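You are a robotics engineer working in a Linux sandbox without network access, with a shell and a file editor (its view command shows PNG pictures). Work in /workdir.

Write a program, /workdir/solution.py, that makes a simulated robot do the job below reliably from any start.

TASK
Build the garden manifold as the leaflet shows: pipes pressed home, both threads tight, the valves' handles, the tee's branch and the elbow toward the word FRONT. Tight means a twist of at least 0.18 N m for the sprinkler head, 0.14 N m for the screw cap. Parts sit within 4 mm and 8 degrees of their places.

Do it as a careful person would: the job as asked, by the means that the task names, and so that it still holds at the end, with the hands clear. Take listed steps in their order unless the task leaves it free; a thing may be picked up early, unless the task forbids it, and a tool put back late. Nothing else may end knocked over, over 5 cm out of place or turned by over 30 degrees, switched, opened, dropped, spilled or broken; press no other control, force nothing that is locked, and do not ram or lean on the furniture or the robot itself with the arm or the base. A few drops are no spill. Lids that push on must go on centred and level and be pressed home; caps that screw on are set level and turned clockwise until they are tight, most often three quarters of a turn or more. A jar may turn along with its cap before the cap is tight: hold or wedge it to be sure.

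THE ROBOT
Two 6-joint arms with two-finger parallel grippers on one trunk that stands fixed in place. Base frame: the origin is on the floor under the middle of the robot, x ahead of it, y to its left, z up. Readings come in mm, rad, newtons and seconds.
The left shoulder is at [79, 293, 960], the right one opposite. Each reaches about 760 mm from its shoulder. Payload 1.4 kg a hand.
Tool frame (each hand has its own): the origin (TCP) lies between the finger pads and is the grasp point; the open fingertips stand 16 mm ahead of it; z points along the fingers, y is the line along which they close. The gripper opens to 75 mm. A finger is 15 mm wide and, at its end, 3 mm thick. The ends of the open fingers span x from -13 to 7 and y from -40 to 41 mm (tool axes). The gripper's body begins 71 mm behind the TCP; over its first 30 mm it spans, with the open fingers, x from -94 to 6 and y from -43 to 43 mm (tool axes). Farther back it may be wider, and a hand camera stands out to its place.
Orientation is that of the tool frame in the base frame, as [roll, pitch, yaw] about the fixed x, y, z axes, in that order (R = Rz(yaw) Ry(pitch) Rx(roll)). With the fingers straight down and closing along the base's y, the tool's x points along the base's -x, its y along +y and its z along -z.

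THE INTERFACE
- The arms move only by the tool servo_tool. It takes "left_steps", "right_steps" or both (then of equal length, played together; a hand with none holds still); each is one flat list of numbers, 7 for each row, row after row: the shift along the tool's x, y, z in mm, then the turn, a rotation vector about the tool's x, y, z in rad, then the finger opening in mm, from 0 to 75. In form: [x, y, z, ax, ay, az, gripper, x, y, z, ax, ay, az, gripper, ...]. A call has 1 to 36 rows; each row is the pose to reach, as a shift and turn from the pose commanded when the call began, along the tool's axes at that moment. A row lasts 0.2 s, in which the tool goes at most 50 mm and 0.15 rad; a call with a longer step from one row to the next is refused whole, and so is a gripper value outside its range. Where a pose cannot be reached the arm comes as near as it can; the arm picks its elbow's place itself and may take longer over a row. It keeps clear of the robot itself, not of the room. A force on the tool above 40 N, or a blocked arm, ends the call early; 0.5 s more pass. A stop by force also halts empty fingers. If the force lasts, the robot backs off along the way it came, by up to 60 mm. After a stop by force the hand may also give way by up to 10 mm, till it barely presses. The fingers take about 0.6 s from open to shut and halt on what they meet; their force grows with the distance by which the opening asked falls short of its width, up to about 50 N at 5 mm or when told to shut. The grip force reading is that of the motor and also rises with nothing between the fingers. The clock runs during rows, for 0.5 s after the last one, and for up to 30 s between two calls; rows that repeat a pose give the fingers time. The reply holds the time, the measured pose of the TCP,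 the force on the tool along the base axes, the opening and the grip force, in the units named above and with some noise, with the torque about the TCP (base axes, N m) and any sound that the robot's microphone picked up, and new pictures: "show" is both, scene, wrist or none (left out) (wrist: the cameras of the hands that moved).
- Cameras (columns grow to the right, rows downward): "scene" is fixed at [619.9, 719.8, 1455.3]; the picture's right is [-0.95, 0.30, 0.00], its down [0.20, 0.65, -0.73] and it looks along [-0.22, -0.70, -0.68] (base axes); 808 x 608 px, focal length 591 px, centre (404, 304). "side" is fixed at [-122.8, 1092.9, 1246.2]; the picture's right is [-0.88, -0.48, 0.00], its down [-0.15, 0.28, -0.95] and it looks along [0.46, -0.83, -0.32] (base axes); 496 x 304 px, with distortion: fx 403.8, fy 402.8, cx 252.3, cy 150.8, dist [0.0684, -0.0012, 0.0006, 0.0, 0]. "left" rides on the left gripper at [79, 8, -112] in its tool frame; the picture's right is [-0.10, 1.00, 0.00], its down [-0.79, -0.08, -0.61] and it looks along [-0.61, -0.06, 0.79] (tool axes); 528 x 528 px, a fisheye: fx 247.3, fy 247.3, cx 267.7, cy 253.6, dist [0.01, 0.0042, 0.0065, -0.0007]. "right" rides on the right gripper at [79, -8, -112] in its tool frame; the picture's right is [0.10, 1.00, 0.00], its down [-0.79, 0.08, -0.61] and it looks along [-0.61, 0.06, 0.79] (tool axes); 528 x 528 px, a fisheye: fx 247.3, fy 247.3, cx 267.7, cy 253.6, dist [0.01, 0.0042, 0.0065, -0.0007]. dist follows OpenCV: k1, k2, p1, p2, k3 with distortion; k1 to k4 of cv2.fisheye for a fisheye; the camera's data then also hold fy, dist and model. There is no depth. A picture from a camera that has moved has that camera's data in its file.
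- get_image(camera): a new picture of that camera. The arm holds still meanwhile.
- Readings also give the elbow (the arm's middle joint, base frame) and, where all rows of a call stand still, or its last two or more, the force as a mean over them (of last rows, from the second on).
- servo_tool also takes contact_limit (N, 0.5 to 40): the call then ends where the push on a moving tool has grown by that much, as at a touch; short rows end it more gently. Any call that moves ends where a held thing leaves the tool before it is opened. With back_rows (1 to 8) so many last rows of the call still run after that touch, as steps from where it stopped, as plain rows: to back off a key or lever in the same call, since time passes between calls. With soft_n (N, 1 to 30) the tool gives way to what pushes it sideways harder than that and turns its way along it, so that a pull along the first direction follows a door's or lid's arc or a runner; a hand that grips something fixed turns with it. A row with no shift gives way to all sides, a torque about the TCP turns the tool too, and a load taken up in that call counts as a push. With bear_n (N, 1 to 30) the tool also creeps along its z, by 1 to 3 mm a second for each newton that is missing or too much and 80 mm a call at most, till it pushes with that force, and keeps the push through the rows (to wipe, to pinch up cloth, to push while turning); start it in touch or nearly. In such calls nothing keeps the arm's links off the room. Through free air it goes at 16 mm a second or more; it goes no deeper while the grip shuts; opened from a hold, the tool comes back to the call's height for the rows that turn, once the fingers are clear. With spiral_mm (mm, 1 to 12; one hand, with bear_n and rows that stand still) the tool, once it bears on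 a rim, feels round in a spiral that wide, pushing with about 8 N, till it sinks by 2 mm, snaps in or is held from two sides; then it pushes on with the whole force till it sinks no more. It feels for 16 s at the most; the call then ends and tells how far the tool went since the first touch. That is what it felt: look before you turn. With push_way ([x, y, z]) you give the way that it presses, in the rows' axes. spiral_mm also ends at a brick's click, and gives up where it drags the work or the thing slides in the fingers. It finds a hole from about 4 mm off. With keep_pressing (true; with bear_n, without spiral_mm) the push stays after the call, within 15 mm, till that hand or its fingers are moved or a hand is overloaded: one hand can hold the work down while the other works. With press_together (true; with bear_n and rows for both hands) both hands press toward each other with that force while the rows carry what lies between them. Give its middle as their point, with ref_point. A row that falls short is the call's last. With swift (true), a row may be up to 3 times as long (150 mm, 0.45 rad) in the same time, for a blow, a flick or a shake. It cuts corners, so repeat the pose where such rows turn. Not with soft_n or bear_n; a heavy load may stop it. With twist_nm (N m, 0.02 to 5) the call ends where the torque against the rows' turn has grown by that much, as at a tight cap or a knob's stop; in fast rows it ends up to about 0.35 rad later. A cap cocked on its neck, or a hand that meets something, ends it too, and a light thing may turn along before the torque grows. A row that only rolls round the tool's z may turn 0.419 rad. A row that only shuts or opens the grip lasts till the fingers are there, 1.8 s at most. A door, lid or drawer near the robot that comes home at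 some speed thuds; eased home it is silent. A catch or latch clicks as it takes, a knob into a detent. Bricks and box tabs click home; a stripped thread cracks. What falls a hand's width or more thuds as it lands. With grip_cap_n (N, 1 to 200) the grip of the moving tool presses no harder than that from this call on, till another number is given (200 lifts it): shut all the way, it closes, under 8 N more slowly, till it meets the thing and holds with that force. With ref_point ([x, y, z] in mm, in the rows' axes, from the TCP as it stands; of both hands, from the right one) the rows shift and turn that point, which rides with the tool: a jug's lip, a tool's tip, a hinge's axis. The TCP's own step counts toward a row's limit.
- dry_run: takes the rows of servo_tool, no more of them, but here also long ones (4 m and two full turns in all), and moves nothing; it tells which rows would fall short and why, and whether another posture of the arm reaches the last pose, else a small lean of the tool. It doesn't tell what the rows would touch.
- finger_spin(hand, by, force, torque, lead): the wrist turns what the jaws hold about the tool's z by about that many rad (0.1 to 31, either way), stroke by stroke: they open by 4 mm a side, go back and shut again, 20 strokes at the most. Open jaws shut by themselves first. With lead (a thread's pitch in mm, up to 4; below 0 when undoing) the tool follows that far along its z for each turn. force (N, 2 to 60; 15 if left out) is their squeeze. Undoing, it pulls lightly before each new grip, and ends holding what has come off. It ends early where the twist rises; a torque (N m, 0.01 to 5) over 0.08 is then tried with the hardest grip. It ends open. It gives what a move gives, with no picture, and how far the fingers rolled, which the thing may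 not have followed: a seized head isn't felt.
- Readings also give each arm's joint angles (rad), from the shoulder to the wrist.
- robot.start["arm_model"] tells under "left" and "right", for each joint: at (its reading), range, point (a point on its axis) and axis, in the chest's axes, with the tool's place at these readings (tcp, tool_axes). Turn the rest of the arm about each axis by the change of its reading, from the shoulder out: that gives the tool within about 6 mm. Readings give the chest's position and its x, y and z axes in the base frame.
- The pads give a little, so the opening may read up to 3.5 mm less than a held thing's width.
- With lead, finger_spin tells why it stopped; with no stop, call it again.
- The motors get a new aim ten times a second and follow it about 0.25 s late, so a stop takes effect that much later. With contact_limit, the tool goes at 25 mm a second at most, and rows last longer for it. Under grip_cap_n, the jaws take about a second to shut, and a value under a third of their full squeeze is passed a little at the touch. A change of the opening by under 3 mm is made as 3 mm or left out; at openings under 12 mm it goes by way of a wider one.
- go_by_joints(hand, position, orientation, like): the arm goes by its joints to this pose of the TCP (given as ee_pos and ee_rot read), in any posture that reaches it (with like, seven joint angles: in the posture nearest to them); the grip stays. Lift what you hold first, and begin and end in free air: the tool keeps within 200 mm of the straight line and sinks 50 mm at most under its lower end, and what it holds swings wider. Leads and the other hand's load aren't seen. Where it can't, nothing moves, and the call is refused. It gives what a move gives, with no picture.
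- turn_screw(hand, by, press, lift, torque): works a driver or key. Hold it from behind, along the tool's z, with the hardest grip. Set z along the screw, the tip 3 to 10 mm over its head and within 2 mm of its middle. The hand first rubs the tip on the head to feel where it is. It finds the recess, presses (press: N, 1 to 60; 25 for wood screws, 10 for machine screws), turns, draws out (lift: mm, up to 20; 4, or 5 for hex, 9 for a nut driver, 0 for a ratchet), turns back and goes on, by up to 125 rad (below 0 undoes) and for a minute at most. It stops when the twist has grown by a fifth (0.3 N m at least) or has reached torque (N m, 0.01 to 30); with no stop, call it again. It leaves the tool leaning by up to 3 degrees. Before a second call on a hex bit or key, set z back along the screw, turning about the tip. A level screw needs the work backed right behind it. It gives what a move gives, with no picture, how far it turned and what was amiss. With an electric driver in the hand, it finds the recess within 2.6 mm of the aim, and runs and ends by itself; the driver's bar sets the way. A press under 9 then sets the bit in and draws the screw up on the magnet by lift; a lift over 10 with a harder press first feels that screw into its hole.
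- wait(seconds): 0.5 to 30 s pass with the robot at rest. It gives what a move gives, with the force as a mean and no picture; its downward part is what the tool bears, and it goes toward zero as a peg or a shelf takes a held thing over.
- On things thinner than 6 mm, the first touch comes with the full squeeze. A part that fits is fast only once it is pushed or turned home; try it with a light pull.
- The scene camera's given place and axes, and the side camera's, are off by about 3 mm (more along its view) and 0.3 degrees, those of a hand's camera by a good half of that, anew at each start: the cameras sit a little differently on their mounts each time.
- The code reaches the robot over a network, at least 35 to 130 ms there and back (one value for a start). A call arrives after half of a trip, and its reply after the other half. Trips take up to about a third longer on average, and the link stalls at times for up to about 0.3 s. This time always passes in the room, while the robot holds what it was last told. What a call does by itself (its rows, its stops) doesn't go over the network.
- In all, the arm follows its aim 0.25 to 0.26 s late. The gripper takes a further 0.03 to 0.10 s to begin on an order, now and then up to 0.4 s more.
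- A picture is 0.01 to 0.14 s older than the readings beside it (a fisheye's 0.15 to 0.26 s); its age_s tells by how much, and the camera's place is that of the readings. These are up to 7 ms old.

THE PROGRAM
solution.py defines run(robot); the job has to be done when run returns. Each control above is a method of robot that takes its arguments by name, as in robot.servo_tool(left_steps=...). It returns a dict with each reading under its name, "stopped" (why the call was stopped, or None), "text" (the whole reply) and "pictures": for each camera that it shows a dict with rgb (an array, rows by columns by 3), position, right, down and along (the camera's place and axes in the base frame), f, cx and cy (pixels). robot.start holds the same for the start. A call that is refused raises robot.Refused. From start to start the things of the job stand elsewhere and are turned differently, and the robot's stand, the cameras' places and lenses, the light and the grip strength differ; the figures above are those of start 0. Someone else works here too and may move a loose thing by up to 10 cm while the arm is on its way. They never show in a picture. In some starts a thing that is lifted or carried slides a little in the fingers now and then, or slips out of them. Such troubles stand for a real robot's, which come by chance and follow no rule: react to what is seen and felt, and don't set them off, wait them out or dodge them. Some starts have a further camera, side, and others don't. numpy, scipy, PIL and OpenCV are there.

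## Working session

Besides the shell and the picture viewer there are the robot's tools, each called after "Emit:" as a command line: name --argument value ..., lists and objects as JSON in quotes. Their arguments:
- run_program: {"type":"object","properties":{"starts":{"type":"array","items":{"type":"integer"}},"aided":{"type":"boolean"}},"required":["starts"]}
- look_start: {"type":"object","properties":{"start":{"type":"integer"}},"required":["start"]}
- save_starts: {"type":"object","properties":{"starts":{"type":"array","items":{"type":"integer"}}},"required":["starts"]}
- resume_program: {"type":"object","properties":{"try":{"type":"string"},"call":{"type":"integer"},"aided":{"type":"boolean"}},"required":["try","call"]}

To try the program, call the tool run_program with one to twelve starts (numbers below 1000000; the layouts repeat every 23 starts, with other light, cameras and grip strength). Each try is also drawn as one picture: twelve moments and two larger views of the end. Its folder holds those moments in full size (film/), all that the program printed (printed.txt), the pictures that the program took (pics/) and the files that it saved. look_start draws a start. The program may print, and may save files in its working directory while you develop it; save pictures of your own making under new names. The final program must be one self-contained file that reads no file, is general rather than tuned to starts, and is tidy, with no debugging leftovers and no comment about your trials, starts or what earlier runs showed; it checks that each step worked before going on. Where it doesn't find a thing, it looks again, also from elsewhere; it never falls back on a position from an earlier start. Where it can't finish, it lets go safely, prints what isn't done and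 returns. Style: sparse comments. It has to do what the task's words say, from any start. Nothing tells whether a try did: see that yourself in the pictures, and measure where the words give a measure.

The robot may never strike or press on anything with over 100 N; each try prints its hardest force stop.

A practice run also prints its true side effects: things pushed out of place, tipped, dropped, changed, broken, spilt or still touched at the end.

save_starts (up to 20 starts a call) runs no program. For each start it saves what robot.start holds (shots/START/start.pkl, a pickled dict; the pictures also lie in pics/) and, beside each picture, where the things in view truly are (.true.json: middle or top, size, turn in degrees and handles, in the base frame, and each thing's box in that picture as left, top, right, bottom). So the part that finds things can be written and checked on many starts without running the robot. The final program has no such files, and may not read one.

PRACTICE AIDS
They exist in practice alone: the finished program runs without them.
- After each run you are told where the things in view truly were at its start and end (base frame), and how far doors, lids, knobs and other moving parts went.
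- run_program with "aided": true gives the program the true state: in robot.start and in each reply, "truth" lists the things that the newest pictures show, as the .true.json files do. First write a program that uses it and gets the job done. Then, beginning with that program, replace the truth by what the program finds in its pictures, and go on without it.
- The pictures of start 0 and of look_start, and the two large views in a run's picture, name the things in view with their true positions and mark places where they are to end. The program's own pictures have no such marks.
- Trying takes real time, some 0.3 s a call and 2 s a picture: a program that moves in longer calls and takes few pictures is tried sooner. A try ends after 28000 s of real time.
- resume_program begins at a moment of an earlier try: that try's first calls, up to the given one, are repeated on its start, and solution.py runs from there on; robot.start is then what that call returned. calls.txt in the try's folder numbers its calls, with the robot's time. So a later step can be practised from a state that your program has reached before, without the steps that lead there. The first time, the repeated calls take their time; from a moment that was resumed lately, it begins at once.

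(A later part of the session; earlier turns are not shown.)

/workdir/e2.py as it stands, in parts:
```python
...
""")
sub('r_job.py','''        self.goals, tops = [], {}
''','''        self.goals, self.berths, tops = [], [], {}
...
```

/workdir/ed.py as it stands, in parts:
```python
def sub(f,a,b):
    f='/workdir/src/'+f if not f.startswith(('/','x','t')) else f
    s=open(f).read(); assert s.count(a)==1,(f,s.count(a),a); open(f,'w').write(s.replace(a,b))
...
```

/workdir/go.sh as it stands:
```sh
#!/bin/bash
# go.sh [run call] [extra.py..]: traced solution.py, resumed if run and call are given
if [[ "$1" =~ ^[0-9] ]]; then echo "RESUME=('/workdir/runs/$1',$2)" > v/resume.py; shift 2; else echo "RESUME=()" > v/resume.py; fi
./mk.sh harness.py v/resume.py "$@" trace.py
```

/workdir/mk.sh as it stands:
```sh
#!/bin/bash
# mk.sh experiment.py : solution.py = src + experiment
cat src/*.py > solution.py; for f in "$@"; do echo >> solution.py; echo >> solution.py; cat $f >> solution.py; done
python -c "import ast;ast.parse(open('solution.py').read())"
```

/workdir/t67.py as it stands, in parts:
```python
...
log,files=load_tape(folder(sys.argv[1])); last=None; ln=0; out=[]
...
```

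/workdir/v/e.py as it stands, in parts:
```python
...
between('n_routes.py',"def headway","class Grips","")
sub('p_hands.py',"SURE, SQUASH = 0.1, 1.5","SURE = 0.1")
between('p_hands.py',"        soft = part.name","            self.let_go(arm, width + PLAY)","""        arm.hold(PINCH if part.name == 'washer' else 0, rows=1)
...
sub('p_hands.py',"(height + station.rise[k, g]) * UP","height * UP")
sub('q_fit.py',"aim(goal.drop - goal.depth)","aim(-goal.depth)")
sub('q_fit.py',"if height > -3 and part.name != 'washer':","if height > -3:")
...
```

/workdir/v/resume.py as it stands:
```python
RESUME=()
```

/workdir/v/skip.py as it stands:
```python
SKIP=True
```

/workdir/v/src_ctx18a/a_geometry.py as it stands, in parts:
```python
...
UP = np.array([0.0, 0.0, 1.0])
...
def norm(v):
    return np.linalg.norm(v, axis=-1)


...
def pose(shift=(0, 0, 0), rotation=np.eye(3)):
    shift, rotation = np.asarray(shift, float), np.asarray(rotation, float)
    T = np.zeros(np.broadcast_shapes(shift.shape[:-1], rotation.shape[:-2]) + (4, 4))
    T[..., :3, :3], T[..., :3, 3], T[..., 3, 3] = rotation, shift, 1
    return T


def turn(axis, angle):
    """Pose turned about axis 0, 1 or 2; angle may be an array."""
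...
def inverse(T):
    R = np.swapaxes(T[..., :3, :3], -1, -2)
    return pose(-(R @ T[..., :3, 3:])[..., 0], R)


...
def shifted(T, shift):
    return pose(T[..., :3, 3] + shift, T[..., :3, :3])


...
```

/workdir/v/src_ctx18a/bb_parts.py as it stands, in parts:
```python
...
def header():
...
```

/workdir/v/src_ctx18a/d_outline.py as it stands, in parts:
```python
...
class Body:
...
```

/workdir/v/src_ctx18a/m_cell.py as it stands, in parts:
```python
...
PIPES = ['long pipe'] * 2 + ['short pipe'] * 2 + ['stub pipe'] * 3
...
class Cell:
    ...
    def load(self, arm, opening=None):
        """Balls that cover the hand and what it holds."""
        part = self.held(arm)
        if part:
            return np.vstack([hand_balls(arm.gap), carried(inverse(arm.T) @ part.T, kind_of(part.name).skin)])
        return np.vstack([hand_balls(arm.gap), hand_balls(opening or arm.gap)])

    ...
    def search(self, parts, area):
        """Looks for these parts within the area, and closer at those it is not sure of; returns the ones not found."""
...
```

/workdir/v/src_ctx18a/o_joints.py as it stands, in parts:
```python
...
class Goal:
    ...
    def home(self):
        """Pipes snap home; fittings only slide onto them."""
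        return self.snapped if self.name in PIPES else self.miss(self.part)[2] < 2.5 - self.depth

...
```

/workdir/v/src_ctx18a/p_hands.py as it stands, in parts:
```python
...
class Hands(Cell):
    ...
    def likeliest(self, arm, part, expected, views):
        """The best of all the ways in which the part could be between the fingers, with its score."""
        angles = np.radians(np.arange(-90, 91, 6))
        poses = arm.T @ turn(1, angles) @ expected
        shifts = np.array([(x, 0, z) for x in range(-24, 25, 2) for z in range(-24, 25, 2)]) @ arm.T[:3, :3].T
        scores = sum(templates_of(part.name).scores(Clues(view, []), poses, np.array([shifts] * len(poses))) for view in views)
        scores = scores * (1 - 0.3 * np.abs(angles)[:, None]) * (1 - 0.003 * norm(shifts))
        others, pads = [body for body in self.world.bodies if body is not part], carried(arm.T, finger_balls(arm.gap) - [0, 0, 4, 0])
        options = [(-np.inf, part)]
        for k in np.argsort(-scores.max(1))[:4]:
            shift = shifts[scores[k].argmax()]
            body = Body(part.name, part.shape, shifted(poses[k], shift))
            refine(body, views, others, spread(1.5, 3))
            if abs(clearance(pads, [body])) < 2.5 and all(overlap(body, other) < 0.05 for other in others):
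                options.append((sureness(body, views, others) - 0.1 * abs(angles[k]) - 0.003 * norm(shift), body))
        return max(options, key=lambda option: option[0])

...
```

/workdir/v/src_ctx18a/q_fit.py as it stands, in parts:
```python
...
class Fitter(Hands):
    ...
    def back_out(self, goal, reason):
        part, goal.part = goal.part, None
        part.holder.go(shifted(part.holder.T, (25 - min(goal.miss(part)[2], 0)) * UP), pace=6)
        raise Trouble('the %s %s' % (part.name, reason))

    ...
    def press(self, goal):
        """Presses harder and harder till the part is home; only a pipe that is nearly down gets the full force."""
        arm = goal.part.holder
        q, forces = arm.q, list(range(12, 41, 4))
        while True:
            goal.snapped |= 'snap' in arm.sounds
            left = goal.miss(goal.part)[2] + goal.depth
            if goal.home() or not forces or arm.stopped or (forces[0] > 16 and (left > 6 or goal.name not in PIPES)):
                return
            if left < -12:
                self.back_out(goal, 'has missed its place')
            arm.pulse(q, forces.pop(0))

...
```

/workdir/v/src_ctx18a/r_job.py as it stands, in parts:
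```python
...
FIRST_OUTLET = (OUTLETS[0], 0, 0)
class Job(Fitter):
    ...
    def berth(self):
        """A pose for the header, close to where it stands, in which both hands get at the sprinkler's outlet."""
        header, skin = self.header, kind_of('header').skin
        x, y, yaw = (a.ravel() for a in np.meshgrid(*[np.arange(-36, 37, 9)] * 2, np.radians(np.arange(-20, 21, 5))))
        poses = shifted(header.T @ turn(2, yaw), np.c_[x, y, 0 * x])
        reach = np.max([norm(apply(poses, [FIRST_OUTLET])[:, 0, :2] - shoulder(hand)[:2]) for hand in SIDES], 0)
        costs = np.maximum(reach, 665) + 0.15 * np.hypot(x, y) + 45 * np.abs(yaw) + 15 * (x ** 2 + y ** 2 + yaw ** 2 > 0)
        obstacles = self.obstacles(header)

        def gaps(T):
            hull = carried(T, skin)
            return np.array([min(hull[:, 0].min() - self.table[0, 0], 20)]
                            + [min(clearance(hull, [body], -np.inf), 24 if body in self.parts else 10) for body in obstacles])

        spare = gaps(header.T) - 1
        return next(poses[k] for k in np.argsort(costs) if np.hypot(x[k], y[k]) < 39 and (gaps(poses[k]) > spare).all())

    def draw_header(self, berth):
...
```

```bash
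cd /workdir && ls runs | tail -5; grep -n -E "likeliest|TROUBLE|== |>grab|>enter" runs/036*197*/out.txt | tail -30; cat lg.sh pv.py; sed -n 1,90p src/bb_parts.py
```

```text
035_start201
035_start203
035_start205
036_start192
036_start197
40:>install #29 t=204 == short pipe
61: >grab #45 t=248 short pipe L at(465 403 729) axis(0.0 0.0 1.0) tilt21 reach419 grip(0 0 66) cost0.2 play16
74: >enter #55 t=272 
104:>install #78 t=319 == red valve
105: >grab #78 t=319 red valve R at(558 -259 728) axis(0.0 -0.0 1.0) tilt37 reach496 grip(1 -4 76) cost0.3 play16
118: >enter #88 t=342 
143:>install #106 t=378 == stub pipe
144: >grab #106 t=378 stub pipe L at(366 456 729) axis(0.0 0.0 1.0) tilt21 reach344 grip(0 0 50) cost0.1 play16
154:   likeliest 0.28 vs 0.24 (1) apart 5  T(3.2 -4.6 1.3) t0 y-84.0 ->  T(6.2 -2.6 -2.1) t0 y-84.0
156: >enter #114 t=417 
183:>install #134 t=460 == elbow
184: >grab #134 t=460 elbow R at(465 -286 729) axis(-0.0 -0.0 1.0) tilt46 reach399 grip(-0 -5 29) cost0.6 play16
194:   likeliest 0.39 vs 0.19 (1) apart 28  T(0.8 -1.3 0.1) t4 y-90.0 ->  T(-26.8 -1.1 -0.8) t4 y-90.0
197: >enter #143 t=480 
203:   likeliest 0.31 vs 0.24 (2) apart 27  T(-17.2 -23.9 -0.2) t1 y-36.0 ->  T(-1.2 -2.3 -0.7) t1 y-36.0
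227:!!TROUBLE leave 164 the elbow is not seen in its place
288:!!TROUBLE seek 201 the elbow was not found
340:!!TROUBLE seek 232 the elbow was not found
403:!!TROUBLE seek 271 the elbow was not found
473:!!TROUBLE seek 315 the elbow was not found
#!/bin/bash
# lg.sh run from to [filter]: the log between two calls
awk -v a=$2 -v b=$3 '{ if (match($0,/^    [0-9]+[lr] /)) n=$1+0; if (n>=a && n<=b) print }' runs/$1/out.txt | grep -v "^      sure" | sed 's/^ *//' | grep -E "${4:-.}" | grep -vE "${5:-zzzz}" | cut -c1-175
# pv.py run call[,call..] [zoom half cx cy] : wrist pictures of these calls; O=0 leaves out the overlay
from dv2 import *
exec(open('/workdir/harness.py').read())
def folder(r): return glob.glob('/workdir/runs/'+r+'*')[0] if not os.path.exists('/workdir/runs/'+r) else '/workdir/runs/'+r
_pal={}
def look_of(log,files,n):
    while len(log[n])<4: n+=1
    e=log[n][3]; v=View(_fill(log[n][2],files)['pictures'][e['hand']]); v.T=e['view']; v.hands=[Body('hand',gripper(round(e["gap"]),True),e['tool'])]
    k=tuple(e['white']); v.palette=_pal[k]=_pal.get(k) or Palette(e['white']); B=[Body(m,SHAPES[m],T) for m,T,h in e['bodies']]
    for b,(m,T,h) in zip(B,e['bodies']): b.held=h
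    return n,v,B
def tile(ims,f='v/a.png',w=1100):
    k=max(1,min(len(ims),int(w/ims[0].shape[1]))); ims=ims+[ims[0]*0]*(-len(ims)%k); cv2.imwrite(f,np.vstack([np.hstack(ims[i:i+k]) for i in range(0,len(ims),k)]))
def crop(v,B,z,half,cx,cy,text=''):
    im=draw(v,Outline(v,B,B+v.hands) if B else None,z); cx,cy=np.clip([cx,cy],half,528-half); im=im[int(z*(cy-half)):,int(z*(cx-half)):][:int(2*z*half),:int(2*z*half)].copy(); cv2.putText(im,text,(3,14),0,.5,(0,0,255)); return im
if __name__=='__main__':
    log,files=load_tape(folder(sys.argv[1])); z,half,cx,cy=[float(x) for x in (sys.argv[3:]+['2','80','267','220'][len(sys.argv)-3:])]; ims=[]
    for n in map(int,sys.argv[2].split(',')):
        n,v,B=look_of(log,files,n); ims.append(crop(v,B*(os.environ.get('O')!='0'),z,half,cx,cy,str(n)))
    tile(ims)


# ---------------------------------------------------------------- the kit (z along a part, front at -y)

PIPE, FITTING, BORE = 10.8, 13.35, 11.3
FRONT = (0, -1, 0)
OUTLETS = (-170.0, -85.0, 0.0, 85.0, 170.0)
SOCKET_TOP, BOARD_TOP = 73.0, 8.5


def pipe(length, material):
    return lathe([(0, length, PIPE, PIPE, material)], bores=(9.1, 9.1))


def valve(handle):
    return (lathe([(0, 12.4, FITTING, FITTING, GREY), (12.4, 25.8, 19.7, 19.7, BLACK), (25.8, 52, 18.5, 18.5, GREY),
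                   (52, 58, 18.5, FITTING, GREY), (58, 78, FITTING, FITTING, GREY)], bores=(BORE, BORE))
            + lathe([(15, 23.8, 9, 9, GREY), (23.8, 34.9, 10.3, 10.3, handle)], (0, 0, 42.3), FRONT)
            + box((-4, 4), (-34.8, -27.7), (15.5, 69.1), handle))


def elbow():
    solids = (lathe([(0, 26, FITTING, FITTING, GREY)], bores=(BORE, 0))
              + lathe([(14, 39.8, FITTING, FITTING, GREY)], (0, 0, 40), FRONT, (0, BORE)))
    for a in np.radians([15, 45, 75]):
        solids += lathe([(-7, 7, 13.15, 13.15, GREY)], (0, 14 * np.cos(a) - 14, 26 + 14 * np.sin(a)),
                        (0, -np.sin(a), np.cos(a)))
    return solids


def header():
    tees = [(x - 38.7, x + 38.7, FITTING, FITTING, GREY) for x in OUTLETS]
    solids = box(*SLABS['header'][0], PLANK) + lathe(
        [(-229.1, -210.2, 13, 13, BRASS), (-210.2, 211, PIPE, PIPE, GREY)] + tees
        + [(211, 226, FITTING, FITTING, WHITE)], (0, 0, 33.3), (1, 0, 0))
    for x in OUTLETS[:4]:
        solids += lathe([(33.3, SOCKET_TOP, FITTING, FITTING, GREY)], (x, 0, 0), bores=(0, BORE))
    return (solids + hexagon((73, 81.3), 16.5, GREY, OUTLETS[4])
            + lathe([(33.3, 73, FITTING, FITTING, GREY), (81.3, 93.1, 9.8, 9.8, GREY)], (OUTLETS[4], 0, 0), UP, (0, 7)))


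def board(name, pegs, radius, height):
    return sum([box(*slab, WOOD) for slab in SLABS[name]]
               + [lathe([(BOARD_TOP, BOARD_TOP + height, radius, radius, WOOD)], (x, y, 0)) for x, y in pegs], [])


SLABS = {'header': [((-230, 230), (-49.7, 49.7), (0, 17.3))],
         'fittings board': [((-110, 110), (-124.9, 124.9), (0, BOARD_TOP)),
                            ((-58.5, -50.5), (-107.7, -68.7), (BOARD_TOP, 16.6))],
         'pipe board': [((-62.5, 62.5), (-125.6, 125.6), (0, BOARD_TOP))]}
FITTING_PEGS = [(x, 86.9) for x in (-54.5, 0.5, 55.5)] + [(x, 3.9) for x in (-82.5, -27.5, 27.5, 82.5)]
PIPE_PEGS = [(-32, 94), (32, 61), (-32, 31), (32, -2), (-32, -32), (32, -65), (-32, -95)]
SHAPES = {name: Shape(solids) for name, solids in {
    'header': header(),
    'fittings board': board('fittings board', FITTING_PEGS, 10, 12),
    'pipe board': board('pipe board', PIPE_PEGS, 8, 16),
    'long pipe': pipe(115, WHITE),
    'short pipe': pipe(80, GREY),
    'stub pipe': pipe(62, BLACK),
    'blue valve': valve(BLUE),
    'red valve': valve(RED),
    'tee': (lathe([(0, 10.1, 13.5, 13.5, BLACK), (10.1, 78, FITTING, FITTING, GREY)], bores=(BORE, BORE))
            + lathe([(0, 39.6, FITTING, FITTING, GREY)], (0, 0, 39.4), FRONT, (0, BORE))),
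    'elbow': elbow(),
    'adaptor': (lathe([(0, 23.4, FITTING, FITTING, GREY), (32.7, 46.4, 9.7, 9.7, GREY)], bores=(BORE, 6.7))
                + hexagon((23.4, 32.7), 17.9, GREY)),
    'hose tail': lathe([(0, 27, FITTING, FITTING, ORANGE), (27, 30.6, FITTING, 7.1, ORANGE),
                        (30.6, 55, 7.1, 7.1, ORANGE)], bores=(BORE, 5)),
    'sprinkler head': lathe([(0, 17.3, 15.9, 15.9, GREEN), (17.3, 22.3, 15.9, 9, GREEN), (22.3, 30.3, 9, 9, GREEN),
                             (30.3, 41.5, 6, 6, ORANGE), (41.5, 42, 11, 11, ORANGE), (42, 45, 11, 1, ORANGE)],
                            bores=(10, 0)),
    'screw cap': lathe([(0, 17.6, 15.6, 15.6, YELLOW), (17.6, 19, 15.6, 13, YELLOW)], bores=(10, 0)),
    'stop end': lathe([(0, 25.6, FITTING, FITTING, WHITE), (25.6, 29.5, FITTING, 1, WHITE)], bores=(BORE, 0)),
    'washer': lathe([(0, 3, 15.5, 15.5, BLACK)], bores=(10.5, 10.5), inside=UNKNOWN),
}.items()}
# a finger, with its inner face at y = 0: the tapering end and the wide root, and the outline that its own camera sees
FINGER = [[(6.4, 0, 14.7), (-5.6, 0, 15.3), (5.2, 2.2, 16.1), (-5, 2.2, 16), (-52, 0, -34), (-52, 16, -36),
           (6, 25, -54), (-52, 25, -54)] + [(x, y, -66) for x in (-52, 6) for y in (0, 25)],
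          [(-52, 0, -34), (-52, 16, -36), (-94, 0, -52), (-94, 25, -54), (-52, 25, -54)]
          + [(x, y, -66) for x in (-94, -52) for y in (0, 25)]]
FINGER_SEEN = [[(6.4, 0, 14.7), (-5.6, 0, 15.3), (-23.4, 0, -6.9), (-44.7, 0, -46.7), (15, 0, -68),
                (5.2, 2.2, 16.1), (3.5, 25.2, -49.9), (15.1, 17, -65.7), (-46.5, 8.7, -50)]]


@lru_cache(None)
def gripper(gap, own=False):
    fingers = [block(np.add(piece, [0, gap / 2, 0]) * [1, side, 1], ROBOT)
               for piece in (FINGER_SEEN if own else FINGER) for side in (-1, 1)]
    body = box((-95, -8), (-50, 50), (-200, -62), ROBOT) if own else box((-95, 6), (-45, 45), (-100, -66), ROBOT)
    return Shape(sum(fingers, body + lathe([(-200, -100, 33, 33, ROBOT)], (-44, 0, 0))))
```

```bash
cd /workdir && sed -n 184,230p runs/036_start197/out.txt | cut -c1-190; python pv.py 036_start197 141,142,143,145 2.5 90 267 230; O=0 python pv.py 036_start197 141,142,143,145 2.5 90 267 230; cp v/a.png v/b.png; python pv.py 036_start197 141,142,143,145 2.5 90 267 230
```

```text
 >grab #134 t=460 elbow R at(465 -286 729) axis(-0.0 -0.0 1.0) tilt46 reach399 grip(-0 -5 29) cost0.6 play16
  >reach_for #134 t=460 
    135l travel<park g37.0 F(1 1 0) Tz0.03
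    136r travel<reach_for g43.0 F(-1 1 1) Tz0.00 s35 T(1.6 -0.9 0.4) t4 y-90.0
    137r _go2<reach_for g43.0 F(-1 -1 1) Tz0.04 s26 T(1.6 -0.9 0.5) t4 y-90.0
    138r _go2<close_in g43.0 F(-1 1 0) Tz0.01 s31 T(1.5 -1.0 0.5) t4 y-90.0
    139r pinch<grasp g26.0 F(0 2 0) Tz-0.03
    140r pinch<grasp g26.0 F(-0 -0 1) Tz-0.01
    141r _go2<take g26.0 F(0 -0 -1) Tz-0.07
    142r watch<take g26.0 F(0 1 -1) Tz0.02 hand(5.9 0.3 -4.8) s38 T(0.8 -1.3 0.1) t4 y-90.0
   likeliest 0.39 vs 0.19 (1) apart 28  T(0.8 -1.3 0.1) t4 y-90.0 ->  T(-26.8 -1.1 -0.8) t4 y-90.0
      sure elbow 18 (1)
    143r watch<take g26.0 F(-0 -0 -1) Tz-0.02 hand(-14.3 0.2 14.2) s65 T(-27.0 -1.2 -1.9) t4 y-90.0
 >enter #143 t=480 
    144r travel<enter g26.0 F(-1 -1 -1) Tz-0.02 miss(0.4 -1.6 24.8) lean0.5 askew44.5 hand(-14.3 -0.0 14.2) s56 T(-17.4 -24.2 -0.0) t2 y-36.0 |65 T(2.9 -2.7 0.4) t0 y-81.0
    145l travel<stand_by g75.0 F(0 0 1) Tz0.00 miss(0.4 -1.6 24.8) lean0.5 askew44.5
   standby 0.7s dist 241 angle 93
    146r watch<review g26.0 F(-0 0 -0) Tz-0.02 miss(0.3 -1.5 24.8) lean0.6 askew44.2 hand(-14.2 -0.1 14.2) s57 T(-17.5 -24.4 -0.1) t1 y-36.0 |64 T(2.7 -2.9 0.3) t0 y-81.0
    147l second_look<watch g75.0 F(1 0 0) Tz0.02 miss(0.1 -1.9 24.8) lean0.6 askew44.2 hand(-13.8 -0.2 13.8) s9 T(-17.2 -23.9 -0.2) t1 y-36.0 |65 T(2.7 -2.7 0.3) t0 y-81.0
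   likeliest 0.31 vs 0.24 (2) apart 27  T(-17.2 -23.9 -0.2) t1 y-36.0 ->  T(-1.2 -2.3 -0.7) t1 y-36.0
      sure elbow 23 (2)
      sure header 56 (2)
    148r _go2<enter g26.0 F(-1 1 2) Tz-0.03 miss(-2.2 0.3 7.5) lean1.0 askew44.9 hand(-13.8 -0.2 13.7) s56 T(-16.3 -23.8 0.0) t2 y-35.0 |34 T(2.8 -2.8 0.3) t0 y-81.0
    149l second_look<enter g75.0 F(0 -0 1) Tz0.01 miss(-2.4 -0.1 7.6) lean1.0 askew44.9 hand(-13.7 -0.2 13.6) s9 T(-16.2 -23.6 -0.1) t2 y-35.0 |57 T(2.7 -2.8 0.3) t0 y-81.0
    150r _go2<enter g26.0 F(0 1 0) Tz-0.02 miss(-1.2 -0.2 1.8) lean1.2 askew45.1
    151r _go2<enter g26.0 F(2 1 1) Tz-0.01 miss(-1.2 0.7 2.6) lean1.1 askew45.2
    152r _go2<enter g26.0 F(0 1 0) Tz0.03 miss(-1.0 -1.1 2.4) lean1.4 askew45.0
    153r touch<enter g26.0 F(0 2 0) Tz0.02 miss(-2.5 -1.2 -8.0) lean1.6 askew45.1
 >press_home #153 t=505 
    154r touch<sink g26.0 F(0 0 -0) Tz0.04 miss(-0.4 -0.2 -21.6) lean1.1 askew45.0
    155r review_guided<sink g26.0 F(0 1 0) Tz0.00 miss(-0.6 0.2 -21.6) lean0.7 askew45.1 hand(-13.6 -0.3 13.3) s58 T(-16.1 -22.9 0.2) t2 y-35.0 |8 T(2.7 -2.1 0.3) t0 y-81.0
    156l second_look<review_guided g75.0 F(1 1 1) Tz-0.03 miss(-0.6 0.1 -21.5) lean0.7 askew45.1 hand(-13.6 -0.3 13.4) s16 T(-16.3 -23.1 0.1) t2 y-35.0 |67 T(2.5 -2.2 0.3) t0 y-81.0
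    157r touch<turn_part g26.0 F(-0 -1 0) Tz0.01 miss(0.5 -0.7 -16.1) lean0.9 askew0.0
    158r review_guided<face_front g26.0 F(-1 -1 0) Tz0.06 miss(-0.1 -0.0 -16.3) lean1.0 askew-0.1 hand(-13.2 -0.4 13.1) s58 T(-26.8 -5.3 -0.1) t2 y-80.0 |27 T(2.8 -1.7 0.4) t0 y-81.0
    159l second_look<review_guided g75.0 F(1 -0 1) Tz-0.01 miss(-0.3 -0.2 -16.4) lean1.0 askew-0.2 hand(-13.0 -0.4 12.8) s12 T(-26.5 -5.3 -0.1) t2 y-80.0 |49 T(2.9 -1.8 0.4) t0 y-81.0
    160r pulse12<press g26.0 F(0 0 0) Tz-0.01 miss(-12.1 -10.8 -43.6) lean5.3 askew0.1
  >leave #160 t=517 
    161r touch<relax g26.0 F(0 -1 0) Tz0.03 miss(-13.6 -11.7 -45.0) lean5.6 askew0.1
    162r let_go<leave g42.1 F(-1 -1 0) Tz0.02 miss(-0.5 0.0 -22.3) lean1.2 askew0.1 HEARD thud
    163r _go2<let_go g42.1 F(0 1 0) Tz0.03 miss(-0.5 0.1 -21.6) lean1.5 askew-1.0 s10 T(-285.0 -137.0 -889.1) t90 y56.0 |75 T(2.7 -2.1 0.3) t0 y-81.0 HEARD thud
    164l second_look<leave g75.0 F(0 -1 -0) Tz0.00 miss(-0.4 0.2 -21.5) lean1.5 askew-0.7 s12 T(-285.0 -137.2 -889.2) t90 y56.0 |74 T(2.7 -2.2 0.3) t0 y-81.0
   fitted elbow False sure -8 miss (-0.4 0.2 -21.5) askew -0.7  T(-285.0 -137.2 -889.2) t90 y56.0 |  T(2.7 -2.2 0.3) t0 y-81.0
  (raised: the elbow is not seen in its place)
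!!TROUBLE leave 164 the elbow is not seen in its place
 >recover #164 t=522 
    165l travel<park g75.0 F(-0 -1 -1) Tz0.00 miss(-0.4 0.2 -21.5) lean1.5 askew-0.7
    166r travel<park g42.1 F(1 -0 1) Tz-0.03 miss(-0.4 0.2 -21.5) lean1.5 askew-0.7
```

View /workdir/v/a.png

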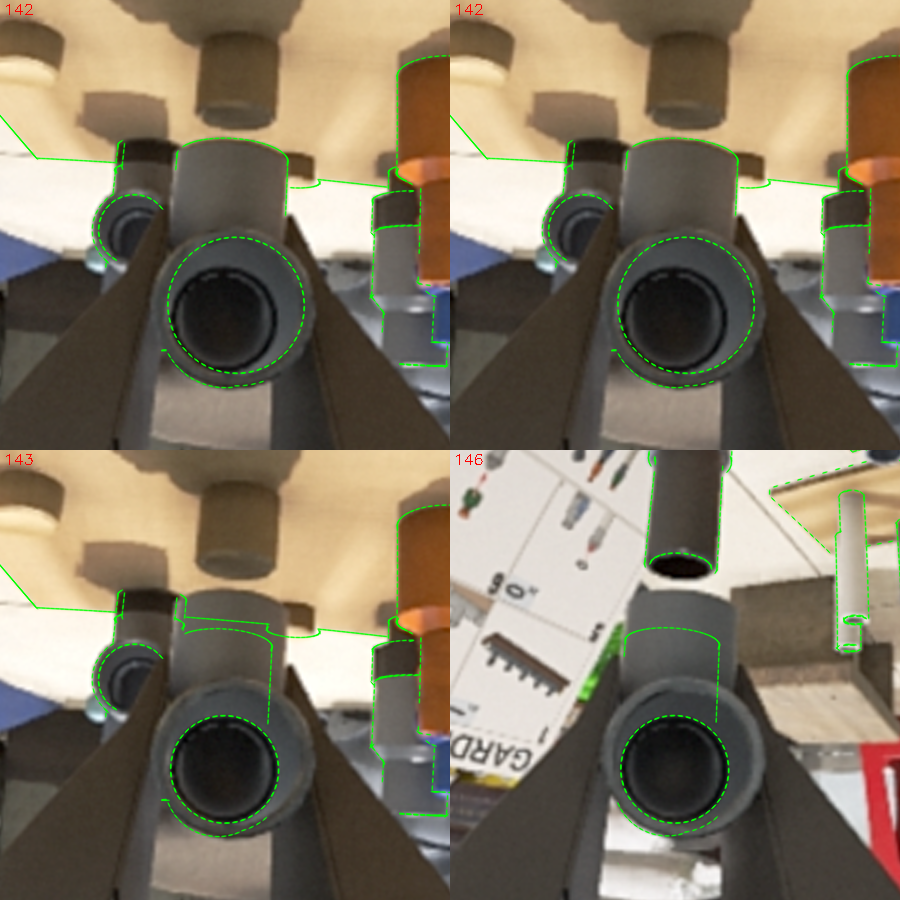

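```bash
cd /workdir && cat > t80.py <<'E'
import re,glob,numpy as np
for f in sorted(glob.glob('runs/03[0-9]_*/out.txt'))+sorted(glob.glob('runs/029_*/out.txt')):
    name='';n=0;part=''
    for l in open(f):
        m=re.search(r'== (.*)',l)
        if m: name=m[1]
        m=re.match(r'    (\d+)[lr] (\S+)',l)
        if m: n=int(m[1]); ctx=m[2]
        m=re.search(r'likeliest (\S+) vs (\S+) \((\d)\) apart (\d+)\s+T\((.*?)\) t(\S+) .*->\s+T\((.*?)\)',l)
        if m:
            s,now,v,ap=float(m[1]),float(m[2]),int(m[3]),int(m[4])
            a,b=np.array(m[5].split(),float),np.array(m[7].split(),float)
            sw=s>max(1.3*now+0.06/v**2,0.1)
            if ap>7 and (sw or np.linalg.norm(b)<np.linalg.norm(a)-4):
                print(f[5:-8],n,name[:9].ljust(9),ctx[:14].ljust(14),'%.2f vs %.2f v%d apart %2d'%(s,now,v,ap),'SW' if sw else '--','err %4.1f -> %4.1f'%(np.linalg.norm(a),np.linalg.norm(b)),'shift',(a-b).round(0),'t',m[6])
E
python t80.py
```

```text
035_start196 832 elbow     watch<take     0.36 vs -0.18 v1 apart 17 SW err 12.0 ->  0.8 shift [ -3.   1. -12.] t 12
035_start196 1154 stop end  watch<set_down 0.24 vs 0.15 v1 apart 12 -- err  9.8 ->  1.7 shift [-0. -2. -9.] t 90
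036_start197 142 elbow     watch<take     0.39 vs 0.19 v1 apart 28 SW err  1.5 -> 26.8 shift [28. -0.  1.] t 4
036_start197 147 elbow     second_look<wa 0.31 vs 0.24 v2 apart 27 -- err 29.4 ->  2.7 shift [-16. -22.   0.] t 1
```

```bash
cd /workdir && ls runs | head -80 | tr '\n' ' '; grep -c likeliest runs/*/out.txt | grep -v ":0"; grep -h likeliest runs/*/out.txt | awk '$7>6' | cut -c1-150 | head -60
```

```text
003_start0 004_start28 004_start30 005_start1 005_start2 006_start1 006_start12 006_start21 006_start28 006_start30 006_start39 007_start1 007_start28 007_start30 008_start46 008_start47 008_start48 008_start49 008_start50 008_start51 008_start52 008_start53 008_start54 008_start55 008_start56 008_start57 009_start33 009_start38 009_start58 009_start59 009_start60 009_start62 009_start63 009_start64 009_start65 009_start66 009_start67 009_start68 010_start55 010_start65 011_start65 012_start55 012_start60 013_start46 013_start47 013_start48 013_start50 013_start52 013_start54 013_start56 013_start59 013_start60 013_start63 014_start55 014_start60 015_start55 016_start60 017_start55 017_start60 018_start50 018_start53 018_start60 019_start55 019_start60 020_start55 020_start60 021_start55 021_start60 022_start55 022_start60 022_start63 022_start68 023_start63 024_start63 025_start63 026_start63 027_start46 027_start51 027_start54 027_start60 runs/033_start130/out.txt:4
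runs/033_start135/out.txt:5
runs/033_start144/out.txt:1
runs/034_start162/out.txt:3
runs/034_start164/out.txt:1
runs/034_start166/out.txt:4
runs/034_start167/out.txt:4
runs/034_start172/out.txt:2
runs/034_start173/out.txt:5
runs/034_start177/out.txt:2
runs/034_start179/out.txt:2
runs/034_start181/out.txt:2
runs/034_start183/out.txt:3
runs/035_start184/out.txt:4
runs/035_start188/out.txt:2
runs/035_start191/out.txt:2
runs/035_start192/out.txt:5
runs/035_start193/out.txt:2
runs/035_start196/out.txt:11
runs/035_start197/out.txt:3
runs/035_start199/out.txt:1
runs/035_start200/out.txt:2
runs/035_start201/out.txt:3
runs/035_start203/out.txt:10
runs/035_start205/out.txt:2
runs/036_start192/out.txt:1
runs/036_start197/out.txt:3
   likeliest 0.33 vs 0.31 (1) apart 25  T(-60.4 -5.3 -28.7) t0 y-86.0 ->  T(-63.6 -5.9 -27.6) t0 y-86.0
   likeliest 0.27 vs 0.26 (1) apart 13  T(2.4 -0.1 -1.3) t0 y-86.0 ->  T(-1.7 -0.9 6.6) t0 y-86.0
   likeliest 0.29 vs 0.28 (1) apart 40  T(4.2 -1.2 -2.8) t1 y-92.0 ->  T(-14.4 3.5 4.4) t1 y-92.0
   likeliest 0.47 vs 0.45 (2) apart 9  T(1.9 -0.3 0.2) t1 y-92.0 ->  T(-0.4 0.1 -3.6) t1 y-92.0
   likeliest 0.44 vs 0.42 (1) apart 24  T(60.3 -264.3 122.6) t0 y-133.0 ->  T(52.3 -266.3 124.3) t0 y-133.0
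   likeliest 0.38 vs 0.36 (1) apart 18  T(-1.6 0.4 -0.7) t0 y-89.0 ->  T(-4.2 -3.2 -0.3) t0 y-89.0
   likeliest 0.25 vs 0.10 (1) apart 7  T(0.8 -1.5 -3.6) t4 y-77.0 ->  T(0.5 -3.7 -7.6) t4 y-77.0
   likeliest 0.24 vs 0.22 (1) apart 14  T(120.6 -211.8 143.6) t0 y-129.0 ->  T(118.5 -213.2 150.6) t0 y-129.0
   likeliest 0.36 vs 0.34 (1) apart 17  T(-0.1 -1.6 2.0) t0 y-83.0 ->  T(-4.1 -8.6 4.9) t0 y-83.0
   likeliest 0.36 vs 0.35 (1) apart 13  T(0.3 -1.4 1.0) t90 y98.0 ->  T(-9.6 -3.5 6.8) t90 y98.0
   likeliest 0.38 vs 0.37 (1) apart 8  T(1.1 -1.3 -1.1) t1 y-81.0 ->  T(-2.1 -0.9 3.4) t1 y-81.0
   likeliest 0.52 vs 0.49 (2) apart 7  T(-3.3 2.5 1.1) t5 y156.0 ->  T(-4.3 4.1 0.0) t5 y156.0
   likeliest 0.58 vs 0.43 (1) apart 10  T(1.8 1.1 -1.6) t1 y-154.0 ->  T(7.2 -2.6 -4.7) t1 y-154.0
   likeliest 0.55 vs 0.44 (1) apart 9  T(-64.2 5.4 -29.4) t0 y-94.0 ->  T(-71.0 5.8 -28.3) t0 y-94.0
   likeliest 0.50 vs 0.47 (1) apart 10  T(2.1 -2.1 -1.6) t179 y-146.0 ->  T(0.6 -5.7 0.4) t179 y-146.0
   likeliest 0.48 vs 0.47 (1) apart 7  T(4.7 1.4 -0.9) t90 y59.0 ->  T(3.3 1.8 1.6) t90 y59.0
   likeliest 0.47 vs 0.40 (1) apart 20  T(-62.8 -3.4 -27.0) t0 y-87.0 ->  T(-69.0 -4.7 -25.9) t0 y-87.0
   likeliest 0.36 vs 0.35 (1) apart 30  T(2.3 -2.0 -2.5) t1 y-90.0 ->  T(-10.8 -1.6 -6.0) t1 y-90.0
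   likeliest 0.33 vs 0.31 (1) apart 22  T(-81.4 -9.9 -47.2) t90 y-158.0 ->  T(-88.2 -11.5 -45.9) t90 y-158.0
   likeliest 0.44 vs 0.41 (1) apart 24  T(2.7 -0.3 -1.1) t0 y-91.0 ->  T(-5.1 -1.7 0.6) t0 y-91.0
   likeliest 0.50 vs 0.48 (2) apart 10  T(-0.2 -3.9 0.6) t1 y-90.0 ->  T(-2.8 -3.8 -4.4) t1 y-90.0
   likeliest 0.45 vs 0.43 (1) apart 17  T(-65.3 3.9 -28.2) t0 y-97.0 ->  T(-69.9 3.0 -27.8) t0 y-97.0
   likeliest 0.47 vs 0.36 (1) apart 24  T(4.9 0.5 -1.3) t0 y-92.0 ->  T(-2.8 -1.9 0.5) t0 y-92.0
   likeliest 0.38 vs 0.32 (1) apart 8  T(2.4 2.2 -0.5) t90 y2.0 ->  T(0.8 7.5 3.8) t90 y2.0
   likeliest 0.38 vs 0.33 (1) apart 11  T(2.9 1.3 -0.4) t0 y-90.0 ->  T(-2.9 -0.3 3.7) t0 y-90.0
   likeliest 0.30 vs 0.29 (1) apart 27  T(1.5 2.1 -1.0) t5 y-88.0 ->  T(-18.6 2.3 3.8) t5 y-88.0
   likeliest 0.37 vs 0.33 (1) apart 23  T(-0.9 0.2 0.5) t0 y-91.0 ->  T(-11.3 5.3 11.9) t0 y-91.0
   likeliest 0.29 vs 0.25 (1) apart 25  T(-1.3 -1.9 -0.9) t0 y-90.0 ->  T(-6.8 -3.8 0.8) t0 y-90.0
   likeliest 0.36 vs 0.34 (1) apart 29  T(98.0 -262.7 124.1) t0 y-126.0 ->  T(87.8 -264.3 127.8) t0 y-126.0
   likeliest 0.18 vs 0.18 (1) apart 15  T(150.7 -213.4 142.3) t0 y-126.0 ->  T(148.8 -214.3 149.3) t0 y-126.0
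   likeliest 0.40 vs 0.30 (1) apart 17  T(2.0 0.4 0.1) t0 y-90.0 ->  T(-7.9 -0.1 -6.0) t0 y-90.0
   likeliest 0.33 vs 0.31 (1) apart 10  T(0.2 0.9 -0.6) t0 y-90.0 ->  T(-4.9 1.4 4.6) t0 y-90.0
   likeliest 0.41 vs 0.41 (1) apart 23  T(-64.0 -2.2 -29.3) t0 y-88.0 ->  T(-73.4 -1.5 -26.5) t0 y-88.0
   likeliest 0.33 vs 0.29 (1) apart 25  T(-1.6 -0.3 -1.8) t0 y-88.0 ->  T(-9.6 2.1 0.9) t0 y-88.0
   likeliest 0.36 vs -0.18 (1) apart 17  T(-3.0 1.3 -11.5) t12 y-90.0 ->  T(0.4 0.5 0.5) t12 y-90.0
   likeliest 0.32 vs 0.29 (2) apart 9  T(-1.6 2.7 -1.0) t89 y23.0 ->  T(0.4 3.9 -0.5) t89 y23.0
   likeliest 0.32 vs 0.30 (1) apart 9  T(10.2 1.7 0.4) t176 y152.0 ->  T(15.5 1.8 -1.8) t176 y152.0
   likeliest 0.24 vs 0.15 (1) apart 12  T(1.2 -1.8 -9.6) t90 y180.0 ->  T(1.5 0.7 -0.2) t90 y180.0
   likeliest 0.21 vs 0.20 (1) apart 28  T(0.8 -0.7 -1.4) t7 y-90.0 ->  T(-19.7 -0.5 2.2) t7 y-90.0
   likeliest 0.46 vs 0.39 (1) apart 27  T(-60.8 -5.3 -29.6) t0 y-86.0 ->  T(-70.0 -7.6 -26.6) t0 y-86.0
   likeliest 0.39 vs 0.33 (1) apart 24  T(-35.0 61.2 -27.1) t0 y-87.0 ->  T(-42.4 61.1 -26.0) t0 y-87.0
   likeliest 0.38 vs 0.36 (1) apart 19  T(-63.0 -4.1 -28.6) t0 y-87.0 ->  T(-68.7 -5.4 -27.7) t0 y-87.0
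   likeliest 0.35 vs 0.29 (1) apart 7  T(-0.9 -1.0 0.4) t0 y-89.0 ->  T(3.8 0.5 -4.1) t0 y-89.0
   likeliest 0.39 vs 0.39 (1) apart 27  T(0.8 3.8 0.1) t1 y-90.0 ->  T(-9.9 11.4 14.3) t1 y-90.0
   likeliest 0.03 vs -0.07 (1) apart 23  T(-0.2 3.6 -0.7) t1 y30.0 ->  T(2.5 2.1 16.0) t1 y30.0
   likeliest 0.09 vs 0.06 (1) apart 7  T(-1.2 6.6 -1.2) t0 y30.0 ->  T(-2.9 10.3 3.1) t0 y30.0
   likeliest 0.09 vs 0.06 (1) apart 11  T(-0.2 5.4 -0.5) t1 y30.0 ->  T(-3.0 10.8 5.2) t1 y30.0
   likeliest 0.30 vs 0.28 (1) apart 7  T(80.9 -300.0 142.8) t0 y-159.0 ->  T(81.4 -302.1 145.8) t0 y-159.0
   likeliest 0.27 vs 0.25 (1) apart 16  T(-0.6 0.8 -0.1) t0 y-85.0 ->  T(-8.8 -0.5 9.4) t0 y-85.0
   likeliest 0.42 vs 0.33 (1) apart 28  T(-1.6 -2.7 -0.2) t0 y-90.0 ->  T(-11.0 -5.7 2.6) t0 y-90.0
   likeliest 0.39 vs 0.19 (1) apart 28  T(0.8 -1.3 0.1) t4 y-90.0 ->  T(-26.8 -1.1 -0.8) t4 y-90.0
   likeliest 0.31 vs 0.24 (2) apart 27  T(-17.2 -23.9 -0.2) t1 y-36.0 ->  T(-1.2 -2.3 -0.7) t1 y-36.0
```

```bash
cd /workdir && cat > e1.py <<'E'
from ed import *
sub('p_hands.py',"""        scores = scores * (1 - 0.3 * np.abs(angles)[:, None]) * (1 - 0.003 * norm(shifts))
""","""        # things slide downward rather than any other way
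        odds = 0.003 * norm(shifts) + 0.008 * norm(shifts + np.outer(np.maximum(-shifts[:, 2], 0), UP))
        scores = scores * (1 - 0.3 * np.abs(angles)[:, None]) * (1 - odds)
""")
sub('p_hands.py',"""            shift = shifts[scores[k].argmax()]
            body = Body(part.name, part.shape, shifted(poses[k], shift))
""","""            best = scores[k].argmax()
            body = Body(part.name, part.shape, shifted(poses[k], shifts[best]))
""")
sub('p_hands.py',"- 0.1 * abs(angles[k]) - 0.003 * norm(shift), body))","- 0.1 * abs(angles[k]) - odds[best], body))")
sub('q_fit.py',"""            if goal.home() or not forces or arm.stopped or (forces[0] > 16 and (left > 6 or goal.name not in PIPES)):
                return
            if left < -12:
                self.back_out(goal, 'has missed its place')
""","""            if left < -12 and not goal.snapped:
                self.back_out(goal, 'has missed its place')
            if goal.home() or not forces or arm.stopped or (forces[0] > 16 and (left > 6 or goal.name not in PIPES)):
                return
""")
sub('r_job.py',"""        spare = gaps(header.T) - 1
        return next(poses[k] for k in np.argsort(costs) if np.hypot(x[k], y[k]) < 39 and (gaps(poses[k]) > spare).all())
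""","""        # it hinges in the fingers, so it may follow the outlet with only half of the turn
        lagging = poses @ pose(FIRST_OUTLET) @ turn(2, -yaw / 2) @ inverse(pose(FIRST_OUTLET))
        spare, near = gaps(header.T) - 1, np.maximum(np.hypot(x, y), norm((lagging - header.T)[:, :3, 3])) < 40
        return next(poses[k] for k in np.argsort(costs) if near[k] and (gaps(poses[k]) > spare).all())
""")
E
python e1.py && cat t72.py && sed -n 1,91p src/a_geometry.py
```

```text
from t32 import *
import re
seen=set()
for d in sorted(glob.glob('runs/03[345]_*'),reverse=True):
    s=int(d.split('start')[1])%23
    if s in seen: continue
    seen.add(s); n=min(int(re.findall(r's(\d+).pkl',f)[0]) for f in glob.glob(d+'/s[0-9]*.pkl'))
    try: c=load(d[5:],n)
    except Exception as e: print(d,e); continue
    t=time.time(); B=c.berth(); h=c.header; r=lambda T:max(norm(apply(T,FIRST_OUTLET)[:2]-shoulder(x)[:2]) for x in SIDES); o=offset(B,h.T)
    m=''
    if norm(apply(B-h.T,FIRST_OUTLET))>=15:
        g=Grips(h); st=[Station(c,g,T[None]) for T in (h.T,B)]; cost,(side,_,k)=cheapest(st); T=h.T@g.tools[k]; m='cost %.1f %s z%s y%s at %s'%(cost,'LR'[side],T[:3,2].round(2),T[:3,1].round(2),T[:3,3].round())
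    print(s,d[5:],'r %.0f -> %.0f'%(r(h.T),r(B)),o[:2].round(),'%.0f deg'%np.degrees(o[5]),m,'%.1fs'%(time.time()-t))
import re
from contextlib import suppress
from copy import copy
from functools import lru_cache
from itertools import product

import cv2
import numpy as np
from scipy.linalg import block_diag
from scipy.sparse.csgraph import dijkstra
from scipy.spatial import ConvexHull
from scipy.spatial.transform import Rotation

UP = np.array([0.0, 0.0, 1.0])
DEG = np.pi / 180


class Trouble(Exception):
    """A step has not worked."""


class NoWay(Trouble):
    """An arm cannot get to a pose."""


class Lost(Trouble):
    """A part is nowhere to be seen."""


# ---------------------------------------------------------------- rigid poses (4 x 4, mm)

def unit(v):
    v = np.asarray(v, float)
    return v / np.maximum(np.linalg.norm(v, axis=-1, keepdims=True), 1e-12)


def norm(v):
    return np.linalg.norm(v, axis=-1)


def dot(a, b):
    return np.einsum('...i,...i->...', a, b)


def wrap(angle):
    return (angle + np.pi) % (2 * np.pi) - np.pi


def pose(shift=(0, 0, 0), rotation=np.eye(3)):
    shift, rotation = np.asarray(shift, float), np.asarray(rotation, float)
    T = np.zeros(np.broadcast_shapes(shift.shape[:-1], rotation.shape[:-2]) + (4, 4))
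    T[..., :3, :3], T[..., :3, 3], T[..., 3, 3] = rotation, shift, 1
    return T


def turn(axis, angle):
    """Pose turned about axis 0, 1 or 2; angle may be an array."""
    angle = np.asarray(angle, float)
    T = np.zeros(angle.shape + (4, 4)) + np.eye(4)
    i, j = (axis + 1) % 3, (axis + 2) % 3
    T[..., i, i] = T[..., j, j] = np.cos(angle)
    T[..., j, i], T[..., i, j] = np.sin(angle), -np.sin(angle)
    return T


def inverse(T):
    R = np.swapaxes(T[..., :3, :3], -1, -2)
    return pose(-(R @ T[..., :3, 3:])[..., 0], R)


def apply(T, points):
    return np.asarray(points, float) @ np.swapaxes(T[..., :3, :3], -1, -2) + (
        T[..., None, :3, 3] if T.ndim > 2 else T[:3, 3])


def nudged(T, step):
    """T shifted by step[:3] and turned about its own origin by step[3:], in base axes."""
    return pose(T[..., :3, 3] + step[:3], Rotation.from_rotvec(step[3:]).as_matrix() @ T[..., :3, :3])


def offset(T, start):
    """The step that nudges start into T."""
    return np.r_[T[:3, 3] - start[:3, 3], Rotation.from_matrix(T[:3, :3] @ start[:3, :3].T).as_rotvec()]


def shifted(T, shift):
    return pose(T[..., :3, 3] + shift, T[..., :3, :3])


def angle_between(a, b):
    return np.arccos(np.clip(dot(unit(a), unit(b)), -1, 1))
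```

```bash
cd /workdir && ./mk.sh harness.py v/resume.py trace.py && python t72.py 2>&1 | sort -n | cut -c1-150; cat t67.py; cat > t81.py <<'E'
import pickle,glob,numpy as np
for d in sorted(glob.glob('runs/03[45]_*')):
    try: log=pickle.load(open(d+'/tape.pkl','rb'))
    except Exception as e: continue
    H=[(t['centre'],t['yaw']) for n in sorted(log) if isinstance(log[n][2],dict) for t in log[n][2].get('truth') or [] if t['name']=='manifold header']
    print(d[5:],(np.array(H[-1][0])-H[0][0]).round(1),H[-1][1]-H[0][1])
E
python t81.py
```

```text
0 035_start184 r 723 -> 682 [-18.  -9.] 10 deg cost 0.5 L z[ 0.22 -0.13 -0.97] y[ 0.5   0.87 -0.  ] at [561. 221. 786.] 0.2s
1 034_start162 r 699 -> 665 [-18. -18.] 5 deg cost 0.4 L z[ 0.25 -0.03 -0.97] y[ 0.1   0.99 -0.  ] at [511. 233. 786.] 0.1s
3 034_start164 r 667 -> 667 [0. 0.] 0 deg  0.0s
4 035_start188 r 705 -> 666 [-18.  -9.] 10 deg cost 0.4 L z[ 0.25 -0.   -0.97] y[0.02 1.   0.  ] at [533. 223. 786.] 0.1s
5 034_start166 r 656 -> 656 [0. 0.] 0 deg  0.0s
6 034_start167 r 546 -> 546 [0. 0.] 0 deg  0.0s
7 035_start191 r 705 -> 668 [-27. -27.] 0 deg cost 0.3 L z[ 0.13  0.   -0.99] y[0. 1. 0.] at [442. 292. 786.] 0.1s
8 035_start192 r 749 -> 701 [ -9. -18.] 15 deg cost 0.4 L z[ 0.26 -0.03 -0.97] y[ 0.1  1.  -0. ] at [523. 288. 786.] 0.1s
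9 035_start193 r 620 -> 620 [0. 0.] 0 deg  0.0s
11 034_start172 r 693 -> 663 [-18.  -9.] 5 deg cost 0.5 L z[ 0.33 -0.18 -0.92] y[ 0.48  0.88 -0.  ] at [565. 174. 785.] 0.1s
12 035_start196 r 590 -> 590 [0. 0.] 0 deg  0.0s
13 035_start197 r 741 -> 700 [-27. -18.] 5 deg cost 0.4 L z[ 0.25  0.   -0.97] y[-0.  1. -0.] at [527. 275. 786.] 0.1s
15 035_start199 r 549 -> 549 [0. 0.] 0 deg  0.0s
16 035_start200 r 698 -> 661 [-18. -18.] 5 deg cost 0.5 L z[ 0.22 -0.13 -0.97] y[ 0.5   0.86 -0.  ] at [566. 179. 786.] 0.1s
17 035_start201 r 544 -> 544 [0. 0.] 0 deg  0.0s
18 034_start179 r 684 -> 684 [0. 0.] 0 deg  0.0s
19 035_start203 r 530 -> 530 [0. 0.] 0 deg  0.0s
20 034_start181 r 646 -> 646 [0. 0.] 0 deg  0.0s
21 035_start205 r 564 -> 564 [0. 0.] 0 deg  1.3s
22 034_start183 r 636 -> 636 [0. 0.] 0 deg  0.0s
# t67.py run name [from]: changes in the true pose of a thing
from pv import *
log,files=load_tape(folder(sys.argv[1])); last=None; ln=0; out=[]
for n in sorted(log):
    if n<int((sys.argv+[0])[3]): continue
    r=log[n][2]; tr=r.get('truth') if isinstance(r,dict) else None
    if not tr: continue
    things=tr if isinstance(tr,list) else tr.get('things',[])
    for t in things:
        if sys.argv[2] in t['name']:
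            cur=np.r_[t['centre'],t['yaw'],t.get('tilt',0)]
            if last is None or np.abs(cur-last).max()>float(os.environ.get('D',1.5)): out.append('%d-%d %s'%(ln,n,cur.astype(int).tolist())); last=cur
            ln=n; break
print('; '.join(out))
034_start162 [-1.  0.  0.] -1.0
034_start164 [ 0. -2.  0.] 0.0
034_start166 [-4. -8.  0.] 1.0
034_start167 [-1.  1.  0.] 0.0
034_start172 [0. 2. 0.] -1.0
034_start173 [2. 0. 0.] 0.0
034_start177 [2. 1. 0.] -2.0
034_start179 [0. 1. 0.] -1.0
034_start181 [1. 1. 0.] 0.0
034_start183 [-3. -2.  0.] 1.0
035_start184 [-10.   1.   0.] -2.0
035_start188 [-2.  0.  0.] 0.0
035_start191 [0. 0. 0.] 0.0
035_start192 [0. 0. 0.] 0.0
035_start193 [1. 0. 0.] 0.0
035_start196 [11. -4.  0.] 3.0
035_start197 [-10.  -1.   0.] -3.0
035_start199 [0. 0. 0.] 0.0
035_start200 [-6.  0.  0.] -2.0
035_start201 [ 0. -1.  0.] 0.0
035_start203 [-1.  0.  0.] 0.0
035_start205 [ 1. -1.  0.] 0.0
```

```bash
cd /workdir && ./go.sh v/skip.py && cp -r src v/src_ctx19a && df -h /workdir | tail -1
```

```text
/dev/vda        252G   14G   68G  17% /
```

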